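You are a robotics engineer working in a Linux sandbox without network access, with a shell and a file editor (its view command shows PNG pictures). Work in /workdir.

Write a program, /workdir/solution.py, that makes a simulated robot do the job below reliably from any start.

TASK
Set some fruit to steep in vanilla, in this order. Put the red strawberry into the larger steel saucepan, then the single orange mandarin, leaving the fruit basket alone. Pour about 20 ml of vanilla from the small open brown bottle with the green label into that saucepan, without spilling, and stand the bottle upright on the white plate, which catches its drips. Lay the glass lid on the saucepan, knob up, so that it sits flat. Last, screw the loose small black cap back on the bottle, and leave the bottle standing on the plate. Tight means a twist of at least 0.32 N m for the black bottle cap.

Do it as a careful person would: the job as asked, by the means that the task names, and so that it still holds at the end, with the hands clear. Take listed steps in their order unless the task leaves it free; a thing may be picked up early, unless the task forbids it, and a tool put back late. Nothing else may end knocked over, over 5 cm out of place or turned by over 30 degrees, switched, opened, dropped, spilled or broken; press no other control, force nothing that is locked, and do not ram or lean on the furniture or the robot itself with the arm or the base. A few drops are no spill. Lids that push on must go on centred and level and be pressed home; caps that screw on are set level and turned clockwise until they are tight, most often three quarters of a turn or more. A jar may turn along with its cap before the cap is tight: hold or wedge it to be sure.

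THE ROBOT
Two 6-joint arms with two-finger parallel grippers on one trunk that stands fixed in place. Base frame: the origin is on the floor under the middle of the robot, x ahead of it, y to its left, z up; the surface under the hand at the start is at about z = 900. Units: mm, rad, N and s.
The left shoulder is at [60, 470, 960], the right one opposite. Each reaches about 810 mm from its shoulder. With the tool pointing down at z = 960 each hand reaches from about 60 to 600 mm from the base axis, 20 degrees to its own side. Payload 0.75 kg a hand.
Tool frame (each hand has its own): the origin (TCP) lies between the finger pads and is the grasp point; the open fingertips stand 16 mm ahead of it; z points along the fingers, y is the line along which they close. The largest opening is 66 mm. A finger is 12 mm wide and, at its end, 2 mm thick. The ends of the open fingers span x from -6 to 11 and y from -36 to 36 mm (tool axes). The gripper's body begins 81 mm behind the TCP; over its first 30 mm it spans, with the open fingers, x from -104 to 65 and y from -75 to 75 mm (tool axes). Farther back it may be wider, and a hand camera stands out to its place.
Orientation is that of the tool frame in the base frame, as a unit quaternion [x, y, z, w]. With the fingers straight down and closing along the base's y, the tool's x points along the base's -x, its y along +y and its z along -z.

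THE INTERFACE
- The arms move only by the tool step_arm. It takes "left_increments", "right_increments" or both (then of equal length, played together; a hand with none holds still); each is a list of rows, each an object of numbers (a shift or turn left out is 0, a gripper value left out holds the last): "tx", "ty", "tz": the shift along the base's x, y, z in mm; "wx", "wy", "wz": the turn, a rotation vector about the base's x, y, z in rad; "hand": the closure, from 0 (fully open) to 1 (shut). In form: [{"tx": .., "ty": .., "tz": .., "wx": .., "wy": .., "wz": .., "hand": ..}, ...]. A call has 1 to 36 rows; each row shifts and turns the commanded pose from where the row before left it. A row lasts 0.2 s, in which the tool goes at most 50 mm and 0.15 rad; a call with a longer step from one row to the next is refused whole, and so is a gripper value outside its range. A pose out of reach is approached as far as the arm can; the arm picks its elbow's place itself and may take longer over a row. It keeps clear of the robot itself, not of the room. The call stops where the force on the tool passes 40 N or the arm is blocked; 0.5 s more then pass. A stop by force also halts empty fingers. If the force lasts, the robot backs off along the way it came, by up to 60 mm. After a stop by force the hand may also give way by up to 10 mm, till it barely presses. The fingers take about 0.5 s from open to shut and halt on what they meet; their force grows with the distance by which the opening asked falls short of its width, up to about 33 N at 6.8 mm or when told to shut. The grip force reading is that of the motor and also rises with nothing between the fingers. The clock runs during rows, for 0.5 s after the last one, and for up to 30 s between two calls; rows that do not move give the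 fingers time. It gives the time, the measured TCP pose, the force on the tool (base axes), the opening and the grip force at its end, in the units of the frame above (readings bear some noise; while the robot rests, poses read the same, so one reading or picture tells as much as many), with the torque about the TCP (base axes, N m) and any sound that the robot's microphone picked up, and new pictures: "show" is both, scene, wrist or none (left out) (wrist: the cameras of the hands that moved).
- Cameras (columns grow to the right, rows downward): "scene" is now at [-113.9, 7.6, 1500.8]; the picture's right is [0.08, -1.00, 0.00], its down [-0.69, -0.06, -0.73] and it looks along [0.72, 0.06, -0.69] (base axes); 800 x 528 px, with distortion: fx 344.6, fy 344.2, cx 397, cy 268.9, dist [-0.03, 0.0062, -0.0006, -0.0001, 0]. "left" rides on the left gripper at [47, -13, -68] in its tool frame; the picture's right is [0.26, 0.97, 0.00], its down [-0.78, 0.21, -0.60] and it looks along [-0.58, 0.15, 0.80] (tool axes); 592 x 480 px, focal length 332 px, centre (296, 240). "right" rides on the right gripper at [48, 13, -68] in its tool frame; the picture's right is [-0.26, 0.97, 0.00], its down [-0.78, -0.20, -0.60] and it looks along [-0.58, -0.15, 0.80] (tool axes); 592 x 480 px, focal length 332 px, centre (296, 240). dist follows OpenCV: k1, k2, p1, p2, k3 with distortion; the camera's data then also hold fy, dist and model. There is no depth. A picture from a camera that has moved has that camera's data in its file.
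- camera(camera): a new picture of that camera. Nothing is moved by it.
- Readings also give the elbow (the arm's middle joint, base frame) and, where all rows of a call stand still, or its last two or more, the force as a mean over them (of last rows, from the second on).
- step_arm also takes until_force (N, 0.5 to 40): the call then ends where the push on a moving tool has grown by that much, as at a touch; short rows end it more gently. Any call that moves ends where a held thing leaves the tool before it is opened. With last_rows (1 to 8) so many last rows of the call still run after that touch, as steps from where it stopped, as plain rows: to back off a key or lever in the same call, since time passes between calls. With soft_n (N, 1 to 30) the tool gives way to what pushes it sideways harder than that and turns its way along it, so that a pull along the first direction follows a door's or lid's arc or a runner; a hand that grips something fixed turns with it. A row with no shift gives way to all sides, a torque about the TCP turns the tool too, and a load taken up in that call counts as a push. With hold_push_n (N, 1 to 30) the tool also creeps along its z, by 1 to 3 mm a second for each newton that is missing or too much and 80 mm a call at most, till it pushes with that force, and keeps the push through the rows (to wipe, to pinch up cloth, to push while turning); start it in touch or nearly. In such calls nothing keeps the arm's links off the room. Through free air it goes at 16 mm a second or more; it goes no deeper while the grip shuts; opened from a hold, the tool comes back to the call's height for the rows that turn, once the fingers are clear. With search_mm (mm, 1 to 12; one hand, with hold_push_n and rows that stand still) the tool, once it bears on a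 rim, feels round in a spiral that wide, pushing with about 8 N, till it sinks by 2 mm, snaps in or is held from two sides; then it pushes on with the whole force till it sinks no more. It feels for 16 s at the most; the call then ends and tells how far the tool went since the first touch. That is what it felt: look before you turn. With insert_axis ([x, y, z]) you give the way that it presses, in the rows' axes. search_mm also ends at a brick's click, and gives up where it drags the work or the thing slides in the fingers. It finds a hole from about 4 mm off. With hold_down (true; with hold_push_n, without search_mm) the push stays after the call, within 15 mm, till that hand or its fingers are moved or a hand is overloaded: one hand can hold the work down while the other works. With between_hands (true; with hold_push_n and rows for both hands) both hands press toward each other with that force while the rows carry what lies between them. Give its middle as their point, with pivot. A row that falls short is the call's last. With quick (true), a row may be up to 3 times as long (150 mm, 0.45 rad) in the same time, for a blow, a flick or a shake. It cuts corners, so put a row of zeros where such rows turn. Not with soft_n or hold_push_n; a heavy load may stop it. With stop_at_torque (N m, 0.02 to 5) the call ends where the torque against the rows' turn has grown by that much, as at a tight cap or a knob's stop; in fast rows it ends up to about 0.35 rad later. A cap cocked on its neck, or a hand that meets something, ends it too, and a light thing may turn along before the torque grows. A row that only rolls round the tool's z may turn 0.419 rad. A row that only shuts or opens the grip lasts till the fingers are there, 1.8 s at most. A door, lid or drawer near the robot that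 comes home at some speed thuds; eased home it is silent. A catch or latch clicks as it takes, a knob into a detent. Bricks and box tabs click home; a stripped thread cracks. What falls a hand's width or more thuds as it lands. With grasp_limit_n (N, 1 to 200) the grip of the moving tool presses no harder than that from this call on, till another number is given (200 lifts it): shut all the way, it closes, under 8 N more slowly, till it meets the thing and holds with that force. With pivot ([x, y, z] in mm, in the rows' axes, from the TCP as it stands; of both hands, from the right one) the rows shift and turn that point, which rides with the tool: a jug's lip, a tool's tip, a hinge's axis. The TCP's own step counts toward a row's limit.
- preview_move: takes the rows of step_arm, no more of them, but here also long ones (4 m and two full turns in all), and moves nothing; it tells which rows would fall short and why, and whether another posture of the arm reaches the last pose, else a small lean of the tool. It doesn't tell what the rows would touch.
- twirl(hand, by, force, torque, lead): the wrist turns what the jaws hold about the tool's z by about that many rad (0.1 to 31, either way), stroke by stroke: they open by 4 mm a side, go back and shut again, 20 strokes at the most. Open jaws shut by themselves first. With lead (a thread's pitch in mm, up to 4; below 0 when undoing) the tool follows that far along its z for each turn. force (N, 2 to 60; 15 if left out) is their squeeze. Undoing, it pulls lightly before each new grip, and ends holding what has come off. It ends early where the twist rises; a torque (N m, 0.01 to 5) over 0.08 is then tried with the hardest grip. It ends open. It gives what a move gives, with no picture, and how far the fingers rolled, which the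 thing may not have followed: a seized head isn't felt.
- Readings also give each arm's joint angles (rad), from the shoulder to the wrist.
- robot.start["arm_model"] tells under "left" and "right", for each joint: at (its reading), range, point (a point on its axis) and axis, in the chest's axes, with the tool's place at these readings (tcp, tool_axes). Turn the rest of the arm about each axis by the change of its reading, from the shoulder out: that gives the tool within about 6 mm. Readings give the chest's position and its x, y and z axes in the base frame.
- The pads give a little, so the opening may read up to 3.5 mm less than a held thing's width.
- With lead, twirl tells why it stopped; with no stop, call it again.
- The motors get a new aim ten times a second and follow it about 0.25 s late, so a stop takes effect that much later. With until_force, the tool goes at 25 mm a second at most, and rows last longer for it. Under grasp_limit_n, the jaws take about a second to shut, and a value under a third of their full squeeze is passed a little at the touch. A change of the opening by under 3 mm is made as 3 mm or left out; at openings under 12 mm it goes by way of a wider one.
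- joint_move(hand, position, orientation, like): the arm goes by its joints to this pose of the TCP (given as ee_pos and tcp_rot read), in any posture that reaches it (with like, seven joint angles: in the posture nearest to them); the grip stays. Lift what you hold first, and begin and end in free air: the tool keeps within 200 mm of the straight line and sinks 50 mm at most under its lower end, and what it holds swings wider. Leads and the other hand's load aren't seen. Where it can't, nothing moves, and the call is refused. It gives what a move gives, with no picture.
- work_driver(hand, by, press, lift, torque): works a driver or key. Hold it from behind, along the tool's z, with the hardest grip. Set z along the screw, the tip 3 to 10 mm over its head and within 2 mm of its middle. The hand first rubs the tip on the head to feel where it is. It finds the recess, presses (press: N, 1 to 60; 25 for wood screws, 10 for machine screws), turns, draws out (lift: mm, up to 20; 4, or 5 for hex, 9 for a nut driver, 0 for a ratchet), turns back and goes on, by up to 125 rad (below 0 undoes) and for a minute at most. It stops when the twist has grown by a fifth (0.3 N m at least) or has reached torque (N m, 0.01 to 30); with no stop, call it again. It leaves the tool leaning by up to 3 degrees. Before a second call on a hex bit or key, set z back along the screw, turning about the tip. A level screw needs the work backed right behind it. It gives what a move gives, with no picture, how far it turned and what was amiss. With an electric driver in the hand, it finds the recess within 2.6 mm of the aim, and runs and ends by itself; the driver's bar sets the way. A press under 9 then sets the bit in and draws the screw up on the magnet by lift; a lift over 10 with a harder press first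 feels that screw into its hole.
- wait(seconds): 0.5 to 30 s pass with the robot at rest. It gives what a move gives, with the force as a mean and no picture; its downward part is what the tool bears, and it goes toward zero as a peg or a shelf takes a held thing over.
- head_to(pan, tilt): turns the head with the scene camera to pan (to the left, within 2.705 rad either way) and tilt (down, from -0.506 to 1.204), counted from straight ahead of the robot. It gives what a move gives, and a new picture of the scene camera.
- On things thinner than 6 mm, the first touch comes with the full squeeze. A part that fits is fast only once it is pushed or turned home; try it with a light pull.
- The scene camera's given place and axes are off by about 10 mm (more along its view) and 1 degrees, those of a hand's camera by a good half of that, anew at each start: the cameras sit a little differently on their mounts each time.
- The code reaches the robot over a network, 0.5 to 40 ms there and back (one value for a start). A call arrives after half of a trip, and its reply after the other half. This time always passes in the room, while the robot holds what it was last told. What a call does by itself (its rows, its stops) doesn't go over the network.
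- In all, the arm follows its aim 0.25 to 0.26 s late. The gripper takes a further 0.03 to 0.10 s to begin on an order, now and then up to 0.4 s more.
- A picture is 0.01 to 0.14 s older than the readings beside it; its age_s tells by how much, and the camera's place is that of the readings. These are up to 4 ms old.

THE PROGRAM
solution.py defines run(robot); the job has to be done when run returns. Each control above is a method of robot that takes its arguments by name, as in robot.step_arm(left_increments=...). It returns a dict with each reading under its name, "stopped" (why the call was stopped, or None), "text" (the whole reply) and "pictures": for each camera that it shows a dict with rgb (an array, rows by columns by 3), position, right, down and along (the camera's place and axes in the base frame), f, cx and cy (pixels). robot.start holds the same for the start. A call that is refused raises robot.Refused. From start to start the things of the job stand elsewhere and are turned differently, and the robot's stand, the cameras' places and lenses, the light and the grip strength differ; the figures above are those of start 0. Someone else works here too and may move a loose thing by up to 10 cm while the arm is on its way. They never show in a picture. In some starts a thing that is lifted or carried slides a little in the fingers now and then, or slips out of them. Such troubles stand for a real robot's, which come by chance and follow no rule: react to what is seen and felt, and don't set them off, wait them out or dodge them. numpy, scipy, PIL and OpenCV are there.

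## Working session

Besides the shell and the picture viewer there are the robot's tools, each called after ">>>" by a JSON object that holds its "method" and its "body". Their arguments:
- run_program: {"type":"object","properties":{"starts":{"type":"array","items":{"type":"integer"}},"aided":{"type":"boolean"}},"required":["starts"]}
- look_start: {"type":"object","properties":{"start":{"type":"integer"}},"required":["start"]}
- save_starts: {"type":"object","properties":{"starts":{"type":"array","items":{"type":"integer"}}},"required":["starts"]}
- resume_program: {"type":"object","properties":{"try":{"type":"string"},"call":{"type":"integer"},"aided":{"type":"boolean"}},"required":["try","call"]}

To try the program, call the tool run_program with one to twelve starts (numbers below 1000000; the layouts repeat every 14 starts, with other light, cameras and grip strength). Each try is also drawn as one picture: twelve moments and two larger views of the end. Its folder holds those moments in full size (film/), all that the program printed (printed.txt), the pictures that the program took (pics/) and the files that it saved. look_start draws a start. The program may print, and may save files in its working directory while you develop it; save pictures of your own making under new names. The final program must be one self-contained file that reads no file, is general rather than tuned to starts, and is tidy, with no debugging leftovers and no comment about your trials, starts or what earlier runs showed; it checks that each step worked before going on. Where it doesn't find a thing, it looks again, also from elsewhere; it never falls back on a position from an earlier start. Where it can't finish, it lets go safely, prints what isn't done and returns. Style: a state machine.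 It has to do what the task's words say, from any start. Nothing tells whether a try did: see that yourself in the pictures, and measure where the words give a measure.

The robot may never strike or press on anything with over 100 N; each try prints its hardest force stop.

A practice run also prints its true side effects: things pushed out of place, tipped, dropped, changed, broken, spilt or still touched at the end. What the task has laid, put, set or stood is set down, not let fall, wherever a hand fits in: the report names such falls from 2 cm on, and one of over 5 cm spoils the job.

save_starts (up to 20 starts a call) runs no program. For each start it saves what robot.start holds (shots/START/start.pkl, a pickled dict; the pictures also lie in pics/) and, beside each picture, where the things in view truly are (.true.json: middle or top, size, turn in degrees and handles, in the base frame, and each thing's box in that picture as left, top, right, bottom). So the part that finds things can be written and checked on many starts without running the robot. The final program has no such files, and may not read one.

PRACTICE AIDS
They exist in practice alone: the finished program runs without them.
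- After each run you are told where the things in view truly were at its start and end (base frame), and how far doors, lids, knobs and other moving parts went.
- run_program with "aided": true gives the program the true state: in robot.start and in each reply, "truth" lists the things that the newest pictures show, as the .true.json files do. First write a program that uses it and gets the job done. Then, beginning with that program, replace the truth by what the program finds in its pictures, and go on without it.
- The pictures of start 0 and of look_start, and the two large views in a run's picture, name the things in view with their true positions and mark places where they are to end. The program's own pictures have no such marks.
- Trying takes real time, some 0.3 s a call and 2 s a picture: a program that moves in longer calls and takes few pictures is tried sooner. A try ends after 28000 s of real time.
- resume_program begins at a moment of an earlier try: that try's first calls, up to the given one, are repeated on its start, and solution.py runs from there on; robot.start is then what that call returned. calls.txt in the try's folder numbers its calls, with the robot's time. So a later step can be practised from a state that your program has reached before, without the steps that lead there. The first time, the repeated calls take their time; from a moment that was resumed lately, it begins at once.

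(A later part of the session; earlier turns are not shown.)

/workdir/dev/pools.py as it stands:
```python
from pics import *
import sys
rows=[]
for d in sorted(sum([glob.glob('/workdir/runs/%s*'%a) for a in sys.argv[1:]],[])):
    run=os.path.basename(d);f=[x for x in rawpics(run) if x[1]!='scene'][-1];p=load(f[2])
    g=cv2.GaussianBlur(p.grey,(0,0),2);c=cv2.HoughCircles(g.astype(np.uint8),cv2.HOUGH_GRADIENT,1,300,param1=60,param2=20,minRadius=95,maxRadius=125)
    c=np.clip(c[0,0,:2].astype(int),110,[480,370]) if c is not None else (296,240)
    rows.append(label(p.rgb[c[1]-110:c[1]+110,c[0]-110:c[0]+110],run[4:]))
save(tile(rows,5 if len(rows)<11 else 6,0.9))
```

>>> {"method": "run_program", "body": {"starts": [140,141,142,143,144,145,146,147,148,149]}}

```text
start 140: the program ran to its end; ended at 587 s after 409 calls; force stops 2, the hardest at 40 N; side effects: none; picture: runs/068_start140/film.png
truly, at the start (base frame, mm): strawberry middle [351.0, -232.0, 922.0], turned 55.0 degrees; saucepan middle [693.0, 30.0, 949.0], turned 0.0 degrees; mandarin middle [563.0, 234.0, 923.0], turned -156.0 degrees; vanilla extract bottle middle [431.0, -210.0, 962.0], turned -119.0 degrees; side plate middle [395.0, -10.0, 910.0], turned -90.0 degrees; saucepan lid middle [401.0, 246.0, 929.0], turned -12.0 degrees; silicone spatula middle [430.0, 500.0, 906.0], turned -90.0 degrees; black bottle cap middle [395.0, -62.0, 914.0], turned -90.0 degrees
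truly, at the end (base frame, mm): strawberry middle [533.0, 11.0, 929.0], turned 88.0 degrees; saucepan middle [657.0, 41.0, 949.0], turned -5.0 degrees; mandarin middle [581.0, -2.0, 934.0], turned -137.0 degrees; vanilla extract bottle middle [396.0, -10.0, 968.0], turned -100.0 degrees; side plate middle [395.0, -10.0, 910.0], turned -90.0 degrees; saucepan lid middle [575.0, 47.0, 1015.0], turned 60.0 degrees; silicone spatula middle [430.0, 500.0, 906.0], turned -90.0 degrees; ramekin middle [650.0, -410.0, 923.0], turned -90.0 degrees; hob power key middle [644.0, 505.0, 903.0], slid to -0.0 (shut 0.0, open 2.0); hob plus key middle [644.0, 542.0, 903.0], slid to -0.0 (shut 0.0, open 2.0); hob minus key middle [644.0, 570.0, 903.0], slid to -0.0 (shut 0.0, open 2.0); back right ring key middle [644.0, 607.0, 903.0], slid to -0.0 (shut 0.0, open 2.0); black bottle cap middle [396.0, -10.0, 1025.0], turned -86.0 degrees; whisk middle [730.0, -290.0, 927.0], turned 3.0 degrees; top baking drawer middle [495.0, 365.0, 756.0], slid to 0.0 (shut 0.0, open 380.0); front right ring key middle [644.0, 633.0, 903.0], slid to -0.0 (shut 0.0, open 2.0)
truly, parts that move: hob power key slides from 0 (shut) to 2 (open) mm: -0 at the start, -0 to -0 on the way, -0 at the end; hob plus key slides from 0 (shut) to 2 (open) mm: -0 at the start, -0 to -0 on the way, -0 at the end; hob minus key slides from 0 (shut) to 2 (open) mm: -0 at the start, -0 to -0 on the way, -0 at the end; back right ring key slides from 0 (shut) to 2 (open) mm: -0 at the start, -0 to -0 on the way, -0 at the end; top baking drawer slides from 0 (shut) to 380 (open) mm: 0 at the start, 0 to 0 on the way, 0 at the end; front right ring key slides from 0 (shut) to 2 (open) mm: -0 at the start, -0 to -0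 on the way, -0 at the end; dial turns from 0 (shut) to 355 (open) degrees: 0 at the start, 0 to 0 on the way, 0 at the end; back left ring key slides from 0 (shut) to 2 (open) mm: -0 at the start, -0 to -0 on the way, -0 at the end
Done, with about 18 ml poured.

start 141: the program ran to its end; ended at 603 s after 440 calls; force stops 0; side effects: none; picture: runs/068_start141/film.png
truly, at the start (base frame, mm): strawberry middle [339.0, -162.0, 922.0], turned 32.0 degrees; saucepan middle [714.0, 128.0, 949.0], turned -7.0 degrees; mandarin middle [580.0, 300.0, 923.0], turned -90.0 degrees; vanilla extract bottle middle [408.0, -121.0, 962.0], turned 107.0 degrees; side plate middle [373.0, 76.0, 910.0], turned 176.0 degrees; saucepan lid middle [399.0, 334.0, 929.0], turned 1.0 degrees; black bottle cap middle [321.0, 80.0, 914.0], turned 176.0 degrees
truly, at the end (base frame, mm): strawberry middle [576.0, 146.0, 920.0], turned -48.0 degrees; saucepan middle [714.0, 128.0, 949.0], turned -7.0 degrees; mandarin middle [619.0, 91.0, 928.0], turned -72.0 degrees; vanilla extract bottle middle [372.0, 77.0, 968.0], turned 125.0 degrees; side plate middle [373.0, 76.0, 910.0], turned 176.0 degrees; saucepan lid middle [632.0, 137.0, 1015.0], turned 60.0 degrees; silicone spatula middle [430.0, 600.0, 906.0], turned -90.0 degrees; black bottle cap middle [372.0, 77.0, 1025.0], turned 8.0 degrees; ramekin middle [650.0, -310.0, 923.0], turned -90.0 degrees; top baking drawer middle [495.0, 465.0, 756.0], slid to 0.0 (shut 0.0, open 380.0); measuring cup middle [704.0, 353.0, 928.0], turned -125.0 degrees
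truly, parts that move: top baking drawer slides from 0 (shut) to 380 (open) mm: 0 at the start, 0 to 0 on the way, 0 at the end; dial turns from 0 (shut) to 355 (open) degrees: 0 at the start, 0 to 0 on the way, 0 at the end; hob power key slides from 0 (shut) to 2 (open) mm: -0 at the start, -0 to -0 on the way, -0 at the end; second baking drawer slides from 0 (shut) to 380 (open) mm: 0 at the start, 0 to 0 on the way, 0 at the end
Done, with about 19 ml poured.

start 142: the program ran to its end; ended at 589 s after 418 calls; force stops 0; side effects: none; picture: runs/068_start142/film.png
truly, at the start (base frame, mm): strawberry middle [374.0, 39.0, 922.0], turned -143.0 degrees; saucepan middle [693.0, 230.0, 949.0], turned 0.0 degrees; mandarin middle [556.0, 432.0, 923.0], turned -91.0 degrees; vanilla extract bottle middle [485.0, -83.0, 962.0], turned 14.0 degrees; side plate middle [395.0, 190.0, 910.0], turned -90.0 degrees; saucepan lid middle [420.0, 400.0, 929.0], turned -90.0 degrees; black bottle cap middle [395.0, 138.0, 914.0], turned -90.0 degrees; tea towel middle [520.0, -728.0, 903.0], its own corners [[345.0, -626.0, 901.0], [348.0, -631.0, 903.0], [354.0, -629.0, 904.0], [359.0, -629.0, 906.0]], 26% lying open
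truly, at the end (base frame, mm): strawberry middle [562.0, 214.0, 920.0], turned -23.0 degrees; saucepan middle [693.0, 230.0, 949.0], turned 0.0 degrees; mandarin middle [655.0, 208.0, 934.0], turned -81.0 degrees; vanilla extract bottle middle [396.0, 189.0, 968.0], turned 76.0 degrees; side plate middle [395.0, 190.0, 910.0], turned -90.0 degrees; saucepan lid middle [611.0, 229.0, 1015.0], turned -102.0 degrees; black bottle cap middle [396.0, 189.0, 1025.0], turned -46.0 degrees; silicone spatula middle [430.0, 700.0, 906.0], turned -90.0 degrees; tea towel middle [520.0, -728.0, 903.0], its own corners [[345.0, -626.0, 901.0], [348.0, -631.0, 903.0], [354.0, -629.0, 904.0], [359.0, -629.0, 906.0]], 26% lying open; ramekin middle [650.0, -210.0, 923.0], turned -90.0 degrees; measuring cup middle [704.0, 453.0, 928.0], turned -125.0 degrees
truly, parts that move: top baking drawer slides from 0 (shut) to 380 (open) mm: 0 at the start, 0 to 0 on the way, 0 at the end; dial turns from 0 (shut) to 355 (open) degrees: 0 at the start, 0 to 0 on the way, 0 at the end; hob plus key slides from 0 (shut) to 2 (open) mm: -0 at the start, -0 to -0 on the way, -0 at the end; hob minus key slides from 0 (shut) to 2 (open) mm: -0 at the start, -0 to -0 on the way, -0 at the end; back right ring key slides from 0 (shut) to 2 (open) mm: -0 at the start, -0 to -0 on the way, -0 at the end; second baking drawer slides from 0 (shut) to 380 (open) mm: 0 at the start, 0 to 0 on the way, 0 at the end; hob power key slides from 0 (shut) to 2 (open) mm: -0 at the start, -0 to -0 on the way, -0 at the end
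tighten_cap: the fingers have lost the cap
Done, with about 21 ml poured.

start 143: the program ran to its end; ended at 638 s after 445 calls; force stops 5, the hardest at 40 N; side effects: none; picture: runs/068_start143/film.png
truly, at the start (base frame, mm): strawberry middle [320.0, -243.0, 922.0], turned -131.0 degrees; saucepan middle [693.0, 30.0, 949.0], turned 0.0 degrees; mandarin middle [566.0, 181.0, 923.0], turned 89.0 degrees; vanilla extract bottle middle [500.0, -159.0, 962.0], turned 170.0 degrees; side plate middle [395.0, -10.0, 910.0], turned -90.0 degrees; saucepan lid middle [371.0, 237.0, 929.0], turned 81.0 degrees; silicone spatula middle [430.0, 500.0, 906.0], turned -90.0 degrees; black bottle cap middle [395.0, -62.0, 914.0], turned -90.0 degrees
truly, at the end (base frame, mm): strawberry middle [573.0, -18.0, 921.0], turned -124.0 degrees; saucepan middle [657.0, 31.0, 949.0], turned -5.0 degrees; mandarin middle [617.0, 14.0, 934.0], turned -34.0 degrees; vanilla extract bottle middle [395.0, -11.0, 968.0], turned -168.0 degrees; side plate middle [395.0, -10.0, 910.0], turned -90.0 degrees; saucepan lid middle [573.0, 37.0, 1015.0], turned 164.0 degrees; silicone spatula middle [430.0, 500.0, 906.0], turned -90.0 degrees; ramekin middle [650.0, -410.0, 923.0], turned -90.0 degrees; hob power key middle [644.0, 505.0, 903.0], slid to -0.0 (shut 0.0, open 2.0); hob plus key middle [644.0, 542.0, 903.0], slid to -0.0 (shut 0.0, open 2.0); hob minus key middle [644.0, 570.0, 903.0], slid to -0.0 (shut 0.0, open 2.0); back right ring key middle [644.0, 607.0, 903.0], slid to -0.0 (shut 0.0, open 2.0); black bottle cap middle [395.0, -11.0, 1025.0], turned -94.0 degrees; whisk middle [730.0, -290.0, 927.0], turned 3.0 degrees; top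 baking drawer middle [495.0, 365.0, 756.0], slid to 0.0 (shut 0.0, open 380.0); front right ring key middle [644.0, 633.0, 903.0], slid to -0.0 (shut 0.0, open 2.0)
truly, parts that move: hob power key slides from 0 (shut) to 2 (open) mm: -0 at the start, -0 to -0 on the way, -0 at the end; hob plus key slides from 0 (shut) to 2 (open) mm: -0 at the start, -0 to -0 on the way, -0 at the end; hob minus key slides from 0 (shut) to 2 (open) mm: -0 at the start, -0 to -0 on the way, -0 at the end; back right ring key slides from 0 (shut) to 2 (open) mm: -0 at the start, -0 to -0 on the way, -0 at the end; top baking drawer slides from 0 (shut) to 380 (open) mm: 0 at the start, 0 to 0 on the way, 0 at the end; front right ring key slides from 0 (shut) to 2 (open) mm: -0 at the start, -0 to -0 on the way, -0 at the end; dial turns from 0 (shut) to 355 (open) degrees: 0 at the start, 0 to 0 on the way, 0 at the end; second baking drawer slides from 0 (shut) to 380 (open) mm: 0 at the start, 0 to 0 on the way, 0 at the end
Done, with about 22 ml poured.

start 144: the program ran to its end; ended at 698 s after 479 calls; force stops 0; side effects: none; picture: runs/068_start144/film.png
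truly, at the start (base frame, mm): strawberry middle [427.0, -158.0, 922.0], turned -178.0 degrees; saucepan middle [693.0, 30.0, 949.0], turned 0.0 degrees; mandarin middle [580.0, 200.0, 923.0], turned -90.0 degrees; vanilla extract bottle middle [509.0, -198.0, 962.0], turned -155.0 degrees; side plate middle [395.0, -10.0, 910.0], turned -90.0 degrees; saucepan lid middle [441.0, 251.0, 929.0], turned 87.0 degrees; silicone spatula middle [430.0, 500.0, 906.0], turned -90.0 degrees; black bottle cap middle [395.0, -62.0, 914.0], turned -90.0 degrees
truly, at the end (base frame, mm): strawberry middle [616.0, 80.0, 920.0], turned 154.0 degrees; saucepan middle [659.0, 48.0, 949.0], turned -6.0 degrees; mandarin middle [596.0, 28.0, 928.0], turned 73.0 degrees; vanilla extract bottle middle [394.0, -12.0, 968.0], turned -132.0 degrees; side plate middle [395.0, -10.0, 910.0], turned -90.0 degrees; saucepan lid middle [576.0, 57.0, 1015.0], turned -9.0 degrees; silicone spatula middle [430.0, 500.0, 906.0], turned -90.0 degrees; ramekin middle [650.0, -410.0, 923.0], turned -90.0 degrees; hob power key middle [644.0, 505.0, 903.0], slid to -0.0 (shut 0.0, open 2.0); hob plus key middle [644.0, 542.0, 903.0], slid to -0.0 (shut 0.0, open 2.0); hob minus key middle [644.0, 570.0, 903.0], slid to -0.0 (shut 0.0, open 2.0); back right ring key middle [644.0, 607.0, 903.0], slid to -0.0 (shut 0.0, open 2.0); black bottle cap middle [394.0, -12.0, 1025.0], turned -84.0 degrees; whisk middle [730.0, -290.0, 927.0], turned 3.0 degrees; front right ring key middle [644.0, 633.0, 903.0], slid to -0.0 (shut 0.0, open 2.0); top baking drawer middle [495.0, 365.0, 756.0], slid to 0.0 (shut 0.0, open 380.0)
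truly, parts that move: hob power key slides from 0 (shut) to 2 (open) mm: -0 at the start, -0 to -0 on the way, -0 at the end; hob plus key slides from 0 (shut) to 2 (open) mm: -0 at the start, -0 to -0 on the way, -0 at the end; hob minus key slides from 0 (shut) to 2 (open) mm: -0 at the start, -0 to -0 on the way, -0 at the end; back right ring key slides from 0 (shut) to 2 (open) mm: -0 at the start, -0 to -0 on the way, -0 at the end; top baking drawer slides from 0 (shut) to 380 (open) mm: 0 at the start, 0 to 0 on the way, 0 at the end; front right ring key slides from 0 (shut) to 2 (open) mm: -0 at the start, -0 to -0 on the way, -0 at the end; dial turns from 0 (shut) to 355 (open) degrees: 0 at the start, 0 to 0 on the way, 0 at the end; back left ring key slides from 0 (shut) to 2 (open) mm: -0 at the start, -0 to -0 on the way, -0 at the end
draw_pan: the pan is not where it was
tighten_cap: the fingers have lost the cap
Done, with about 18 ml poured.

start 145: the program ran to its end; ended at 578 s after 397 calls; force stops 0; side effects: none; picture: runs/068_start145/film.png
truly, at the start (base frame, mm): strawberry middle [297.0, -224.0, 922.0], turned -14.0 degrees; saucepan middle [693.0, 30.0, 949.0], turned 0.0 degrees; mandarin middle [563.0, 228.0, 923.0], turned -78.0 degrees; vanilla extract bottle middle [460.0, -255.0, 962.0], turned -167.0 degrees; side plate middle [373.0, -12.0, 910.0], turned 4.0 degrees; saucepan lid middle [383.0, 231.0, 929.0], turned 80.0 degrees; silicone spatula middle [430.0, 500.0, 906.0], turned -90.0 degrees; ramekin middle [650.0, -410.0, 923.0], turned -90.0 degrees; hob power key middle [644.0, 505.0, 903.0], slid to -0.0 (shut 0.0, open 2.0); hob plus key middle [644.0, 542.0, 903.0], slid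 to -0.0 (shut 0.0, open 2.0); hob minus key middle [644.0, 570.0, 903.0], slid to -0.0 (shut 0.0, open 2.0); back right ring key middle [644.0, 607.0, 903.0], slid to -0.0 (shut 0.0, open 2.0)
truly, at the end (base frame, mm): strawberry middle [588.0, 3.0, 921.0], turned -13.0 degrees; saucepan middle [655.0, 43.0, 949.0], turned -5.0 degrees; mandarin middle [526.0, 62.0, 934.0], turned 94.0 degrees; vanilla extract bottle middle [373.0, -11.0, 968.0], turned -149.0 degrees; side plate middle [373.0, -10.0, 910.0], turned 6.0 degrees; saucepan lid middle [573.0, 51.0, 1015.0], turned 0.0 degrees; silicone spatula middle [430.0, 500.0, 906.0], turned -90.0 degrees; ramekin middle [650.0, -410.0, 923.0], turned -90.0 degrees; hob power key middle [644.0, 505.0, 903.0], slid to -0.0 (shut 0.0, open 2.0); hob plus key middle [644.0, 542.0, 903.0], slid to -0.0 (shut 0.0, open 2.0); hob minus key middle [644.0, 570.0, 903.0], slid to -0.0 (shut 0.0, open 2.0); back right ring key middle [644.0, 607.0, 903.0], slid to -0.0 (shut 0.0, open 2.0); whisk middle [730.0, -290.0, 927.0], turned 3.0 degrees; top baking drawer middle [495.0, 365.0, 756.0], slid to 0.0 (shut 0.0, open 380.0); black bottle cap middle [373.0, -11.0, 1025.0], turned -84.0 degrees; front right ring key middle [644.0, 633.0, 903.0], slid to -0.0 (shut 0.0, open 2.0)
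truly, parts that move: hob power key slides from 0 (shut) to 2 (open) mm: -0 at the start, -0 to -0 on the way, -0 at the end; hob plus key slides from 0 (shut) to 2 (open) mm: -0 at the start, -0 to -0 on the way, -0 at the end; hob minus key slides from 0 (shut) to 2 (open) mm: -0 at the start, -0 to -0 on the way, -0 at the end; back right ring key slides from 0 (shut) to 2 (open) mm: -0 at the start, -0 to -0 on the way, -0 at the end; top baking drawer slides from 0 (shut) to 380 (open) mm: 0 at the start, 0 to 0 on the way, 0 at the end; front right ring key slides from 0 (shut) to 2 (open) mm: -0 at the start, -0 to -0 on the way, -0 at the end; back left ring key slides from 0 (shut) to 2 (open) mm: -0 at the start, -0 to -0 on the way, -0 at the end; dial turns from 0 (shut) to 355 (open) degrees: 0 at the start, 0 to 0 on the way, 0 at the end
Done, with about 18 ml poured.

start 146: the program ran to its end; ended at 609 s after 425 calls; force stops 9, the hardest at 40 N; side effects: none; picture: runs/068_start146/film.png
truly, at the start (base frame, mm): strawberry middle [356.0, -222.0, 922.0], turned -83.0 degrees; saucepan middle [693.0, 80.0, 949.0], turned 0.0 degrees; mandarin middle [555.0, 316.0, 923.0], turned -46.0 degrees; vanilla extract bottle middle [525.0, -216.0, 962.0], turned 75.0 degrees; side plate middle [360.0, 42.0, 910.0], turned 92.0 degrees; saucepan lid middle [387.0, 278.0, 929.0], turned -170.0 degrees; silicone spatula middle [430.0, 550.0, 906.0], turned -90.0 degrees; hob power key middle [644.0, 555.0, 903.0], slid to -0.0 (shut 0.0, open 2.0); ramekin middle [650.0, -360.0, 923.0], turned -90.0 degrees; hob plus key middle [644.0, 592.0, 903.0], slid to -0.0 (shut 0.0, open 2.0); top baking drawer middle [495.0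, 415.0, 756.0], slid to 0.0 (shut 0.0, open 380.0); black bottle cap middle [358.0, 94.0, 914.0], turned 92.0 degrees
truly, at the end (base frame, mm): strawberry middle [603.0, 140.0, 921.0], turned 19.0 degrees; saucepan middle [682.0, 82.0, 949.0], turned -3.0 degrees; mandarin middle [557.0, 91.0, 928.0], turned -176.0 degrees; vanilla extract bottle middle [360.0, 41.0, 968.0], turned 101.0 degrees; side plate middle [360.0, 41.0, 910.0], turned 93.0 degrees; saucepan lid middle [600.0, 87.0, 1015.0], turned 168.0 degrees; silicone spatula middle [430.0, 550.0, 906.0], turned -90.0 degrees; ramekin middle [650.0, -360.0, 923.0], turned -90.0 degrees; black bottle cap middle [360.0, 41.0, 1025.0], turned -99.0 degrees; top baking drawer middle [495.0, 415.0, 756.0], slid to 0.0 (shut 0.0, open 380.0); measuring cup middle [704.0, 303.0, 928.0], turned -125.0 degrees
truly, parts that move: hob power key slides from 0 (shut) to 2 (open) mm: -0 at the start, -0 to -0 on the way, -0 at the end; hob plus key slides from 0 (shut) to 2 (open) mm: -0 at the start, -0 to -0 on the way, -0 at the end; top baking drawer slides from 0 (shut) to 380 (open) mm: 0 at the start, 0 to 0 on the way, 0 at the end; dial turns from 0 (shut) to 355 (open) degrees: 0 at the start, 0 to 0 on the way, 0 at the end; back right ring key slides from 0 (shut) to 2 (open) mm: -0 at the start, -0 to -0 on the way, -0 at the end; hob minus key slides from 0 (shut) to 2 (open) mm: -0 at the start, -0 to -0 on the way, -0 at the end; second baking drawer slides from 0 (shut) to 380 (open) mm: 0 at the start, 0 to 0 on the way, 0 at the end
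Done, with about 20 ml poured.

start 147: the program ran to its end; ended at 626 s after 452 calls; force stops 0; side effects: none; picture: runs/068_start147/film.png
truly, at the start (base frame, mm): strawberry middle [329.0, -232.0, 922.0], turned 114.0 degrees; saucepan middle [698.0, 15.0, 949.0], turned -1.0 degrees; mandarin middle [556.0, 245.0, 923.0], turned 94.0 degrees; vanilla extract bottle middle [470.0, -316.0, 962.0], turned 145.0 degrees; side plate middle [377.0, -18.0, 910.0], turned 177.0 degrees; saucepan lid middle [400.0, 228.0, 929.0], turned -5.0 degrees; silicone spatula middle [430.0, 500.0, 906.0], turned -90.0 degrees; black bottle cap middle [325.0, -15.0, 914.0], turned 177.0 degrees
truly, at the end (base frame, mm): strawberry middle [523.0, 10.0, 921.0], turned -71.0 degrees; saucepan middle [656.0, 23.0, 949.0], turned -6.0 degrees; mandarin middle [615.0, 45.0, 934.0], turned -32.0 degrees; vanilla extract bottle middle [380.0, -18.0, 968.0], turned -167.0 degrees; side plate middle [377.0, -18.0, 910.0], turned 177.0 degrees; saucepan lid middle [574.0, 32.0, 1015.0], turned 85.0 degrees; silicone spatula middle [430.0, 500.0, 906.0], turned -90.0 degrees; ramekin middle [650.0, -410.0, 923.0], turned -90.0 degrees; hob power key middle [644.0, 505.0, 903.0], slid to -0.0 (shut 0.0, open 2.0); hob plus key middle [644.0, 542.0, 903.0], slid to -0.0 (shut 0.0, open 2.0); hob minus key middle [644.0, 570.0, 903.0], slid to -0.0 (shut 0.0, open 2.0); back right ring key middle [644.0, 607.0, 903.0], slid to -0.0 (shut 0.0, open 2.0); black bottle cap middle [380.0, -18.0, 1025.0], turned -90.0 degrees; top baking drawer middle [495.0, 365.0, 756.0], slid to 0.0 (shut 0.0, open 380.0); front right ring key middle [644.0, 633.0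, 903.0], slid to -0.0 (shut 0.0, open 2.0); whisk middle [730.0, -290.0, 927.0], turned 3.0 degrees
truly, parts that move: hob power key slides from 0 (shut) to 2 (open) mm: -0 at the start, -0 to -0 on the way, -0 at the end; hob plus key slides from 0 (shut) to 2 (open) mm: -0 at the start, -0 to -0 on the way, -0 at the end; hob minus key slides from 0 (shut) to 2 (open) mm: -0 at the start, -0 to -0 on the way, -0 at the end; back right ring key slides from 0 (shut) to 2 (open) mm: -0 at the start, -0 to -0 on the way, -0 at the end; top baking drawer slides from 0 (shut) to 380 (open) mm: 0 at the start, 0 to 0 on the way, 0 at the end; front right ring key slides from 0 (shut) to 2 (open) mm: -0 at the start, -0 to -0 on the way, -0 at the end; back left ring key slides from 0 (shut) to 2 (open) mm: -0 at the start, -0 to -0 on the way, -0 at the end; dial turns from 0 (shut) to 355 (open) degrees: 0 at the start, 0 to 0 on the way, 0 at the end
Done, with about 21 ml poured.

start 148: the program ran to its end; ended at 673 s after 474 calls; force stops 0; side effects: none; picture: runs/068_start148/film.png
truly, at the start (base frame, mm): strawberry middle [424.0, -285.0, 922.0], turned -128.0 degrees; saucepan middle [693.0, -20.0, 949.0], turned 0.0 degrees; mandarin middle [569.0, 125.0, 923.0], turned 4.0 degrees; vanilla extract bottle middle [541.0, -335.0, 962.0], turned 170.0 degrees; side plate middle [373.0, -114.0, 910.0], turned 18.0 degrees; saucepan lid middle [390.0, 205.0, 929.0], turned 176.0 degrees; silicone spatula middle [430.0, 450.0, 906.0], turned -90.0 degrees; black bottle cap middle [422.0, -98.0, 914.0], turned 18.0 degrees
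truly, at the end (base frame, mm): strawberry middle [609.0, -77.0, 921.0], turned -87.0 degrees; saucepan middle [652.0, -31.0, 949.0], turned 5.0 degrees; vanilla extract bottle middle [373.0, -115.0, 968.0], turned -178.0 degrees; side plate middle [373.0, -115.0, 910.0], turned 17.0 degrees; saucepan lid middle [570.0, -39.0, 1015.0], turned -107.0 degrees; silicone spatula middle [430.0, 450.0, 906.0], turned -90.0 degrees; black bottle cap middle [373.0, -115.0, 1025.0], turned 179.0 degrees; hob power key middle [644.0, 455.0, 903.0], slid to -0.0 (shut 0.0, open 2.0); hob plus key middle [644.0, 492.0, 903.0], slid to -0.0 (shut 0.0, open 2.0); ramekin middle [650.0, -460.0, 923.0], turned -90.0 degrees; hob minus key middle [644.0, 520.0, 903.0], slid to -0.0 (shut 0.0, open 2.0); back right ring key middle [644.0, 557.0, 903.0], slid to -0.0 (shut 0.0, open 2.0); front right ring key middle [644.0, 583.0, 903.0], slid to -0.0 (shut 0.0, open 2.0); back left ring key middle [644.0, 609.0, 903.0], slid to -0.0 (shut 0.0, open 2.0); front left ring key middle [644.0, 635.0, 903.0], slid to -0.0 (shut 0.0, open 2.0); top baking drawer middle [495.0, 315.0, 756.0], slid to 0.0 (shut 0.0, open 380.0)
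truly, parts that move: hob power key slides from 0 (shut) to 2 (open) mm: -0 at the start, -0 to -0 on the way, -0 at the end; hob plus key slides from 0 (shut) to 2 (open) mm: -0 at the start, -0 to -0 on the way, -0 at the end; hob minus key slides from 0 (shut) to 2 (open) mm: -0 at the start, -0 to -0 on the way, -0 at the end; back right ring key slides from 0 (shut) to 2 (open) mm: -0 at the start, -0 to -0 on the way, -0 at the end; front right ring key slides from 0 (shut) to 2 (open) mm: -0 at the start, -0 to -0 on the way, -0 at the end; back left ring key slides from 0 (shut) to 2 (open) mm: -0 at the start, -0 to -0 on the way, -0 at the end; front left ring key slides from 0 (shut) to 2 (open) mm: -0 at the start, -0 to -0 on the way, -0 at the end; top baking drawer slides from 0 (shut) to 380 (open) mm: 0 at the start, 0 to 0 on the way, 0 at the end
pour: the bottle has slid down in the fingers
take_lid: the left arm was stopped: stopped in row 7 (left hand): the held thing left the tool; the commanded pose is now the measured one
Done, with about 22 ml poured.

start 149: the program ran to its end; ended at 693 s after 471 calls; force stops 15, the hardest at 40 N; side effects: none; picture: runs/068_start149/film.png
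truly, at the start (base frame, mm): strawberry middle [294.0, -306.0, 922.0], turned -5.0 degrees; saucepan middle [693.0, -20.0, 949.0], turned 0.0 degrees; mandarin middle [563.0, 222.0, 923.0], turned 161.0 degrees; vanilla extract bottle middle [545.0, -209.0, 962.0], turned -132.0 degrees; side plate middle [395.0, -60.0, 910.0], turned -90.0 degrees; saucepan lid middle [362.0, 186.0, 929.0], turned -171.0 degrees; black bottle cap middle [395.0, -112.0, 914.0], turned -90.0 degrees; silicone spatula middle [430.0, 450.0, 906.0], turned -90.0 degrees
truly, at the end (base frame, mm): strawberry middle [635.0, -49.0, 929.0], turned 69.0 degrees; saucepan middle [661.0, -36.0, 949.0], turned 6.0 degrees; mandarin middle [546.0, -7.0, 934.0], turned -164.0 degrees; vanilla extract bottle middle [394.0, -60.0, 968.0], turned -142.0 degrees; side plate middle [395.0, -60.0, 910.0], turned -90.0 degrees; saucepan lid middle [578.0, -45.0, 1015.0], turned 164.0 degrees; silicone spatula middle [430.0, 450.0, 906.0], turned -90.0 degrees; hob power key middle [644.0, 455.0, 903.0], slid to -0.0 (shut 0.0, open 2.0); black bottle cap middle [394.0, -60.0, 1025.0], turned -103.0 degrees; ramekin middle [650.0, -460.0, 923.0], turned -90.0 degrees; hob plus key middle [644.0, 492.0, 903.0], slid to -0.0 (shut 0.0, open 2.0); hob minus key middle [644.0, 520.0, 903.0], slid to -0.0 (shut 0.0, open 2.0); back right ring key middle [644.0, 557.0, 903.0], slid to -0.0 (shut 0.0, open 2.0); front right ring key middle [644.0, 583.0, 903.0], slid to -0.0 (shut 0.0, open 2.0); back left ring key middle [644.0, 609.0, 903.0], slid to -0.0 (shut 0.0, open 2.0); whisk middle [730.0, -340.0, 927.0], turned 3.0 degrees
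truly, parts that move: hob power key slides from 0 (shut) to 2 (open) mm: -0 at the start, -0 to -0 on the way, -0 at the end; hob plus key slides from 0 (shut) to 2 (open) mm: -0 at the start, -0 to -0 on the way, -0 at the end; hob minus key slides from 0 (shut) to 2 (open) mm: -0 at the start, -0 to -0 on the way, -0 at the end; back right ring key slides from 0 (shut) to 2 (open) mm: -0 at the start, -0 to -0 on the way, -0 at the end; front right ring key slides from 0 (shut) to 2 (open) mm: -0 at the start, -0 to -0 on the way, -0 at the end; back left ring key slides from 0 (shut) to 2 (open) mm: -0 at the start, -0 to -0 on the way, -0 at the end; front left ring key slides from 0 (shut) to 2 (open) mm: -0 at the start, -0 to -0 on the way, -0 at the end; top baking drawer slides from 0 (shut) to 380 (open) mm: 0 at the start, 0 to 0 on the way, 0 at the end
Done, with about 19 ml poured.
```

```bash
cd /workdir; cmp solution.py dev/final_v5.py && echo v5; cd dev; timeout 15 python pools.py 068
```

```text
v5
```

View /tmp/a.png

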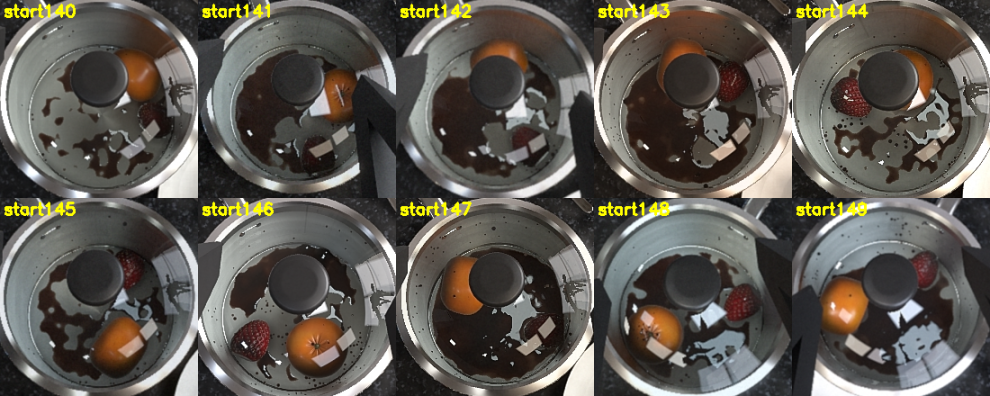

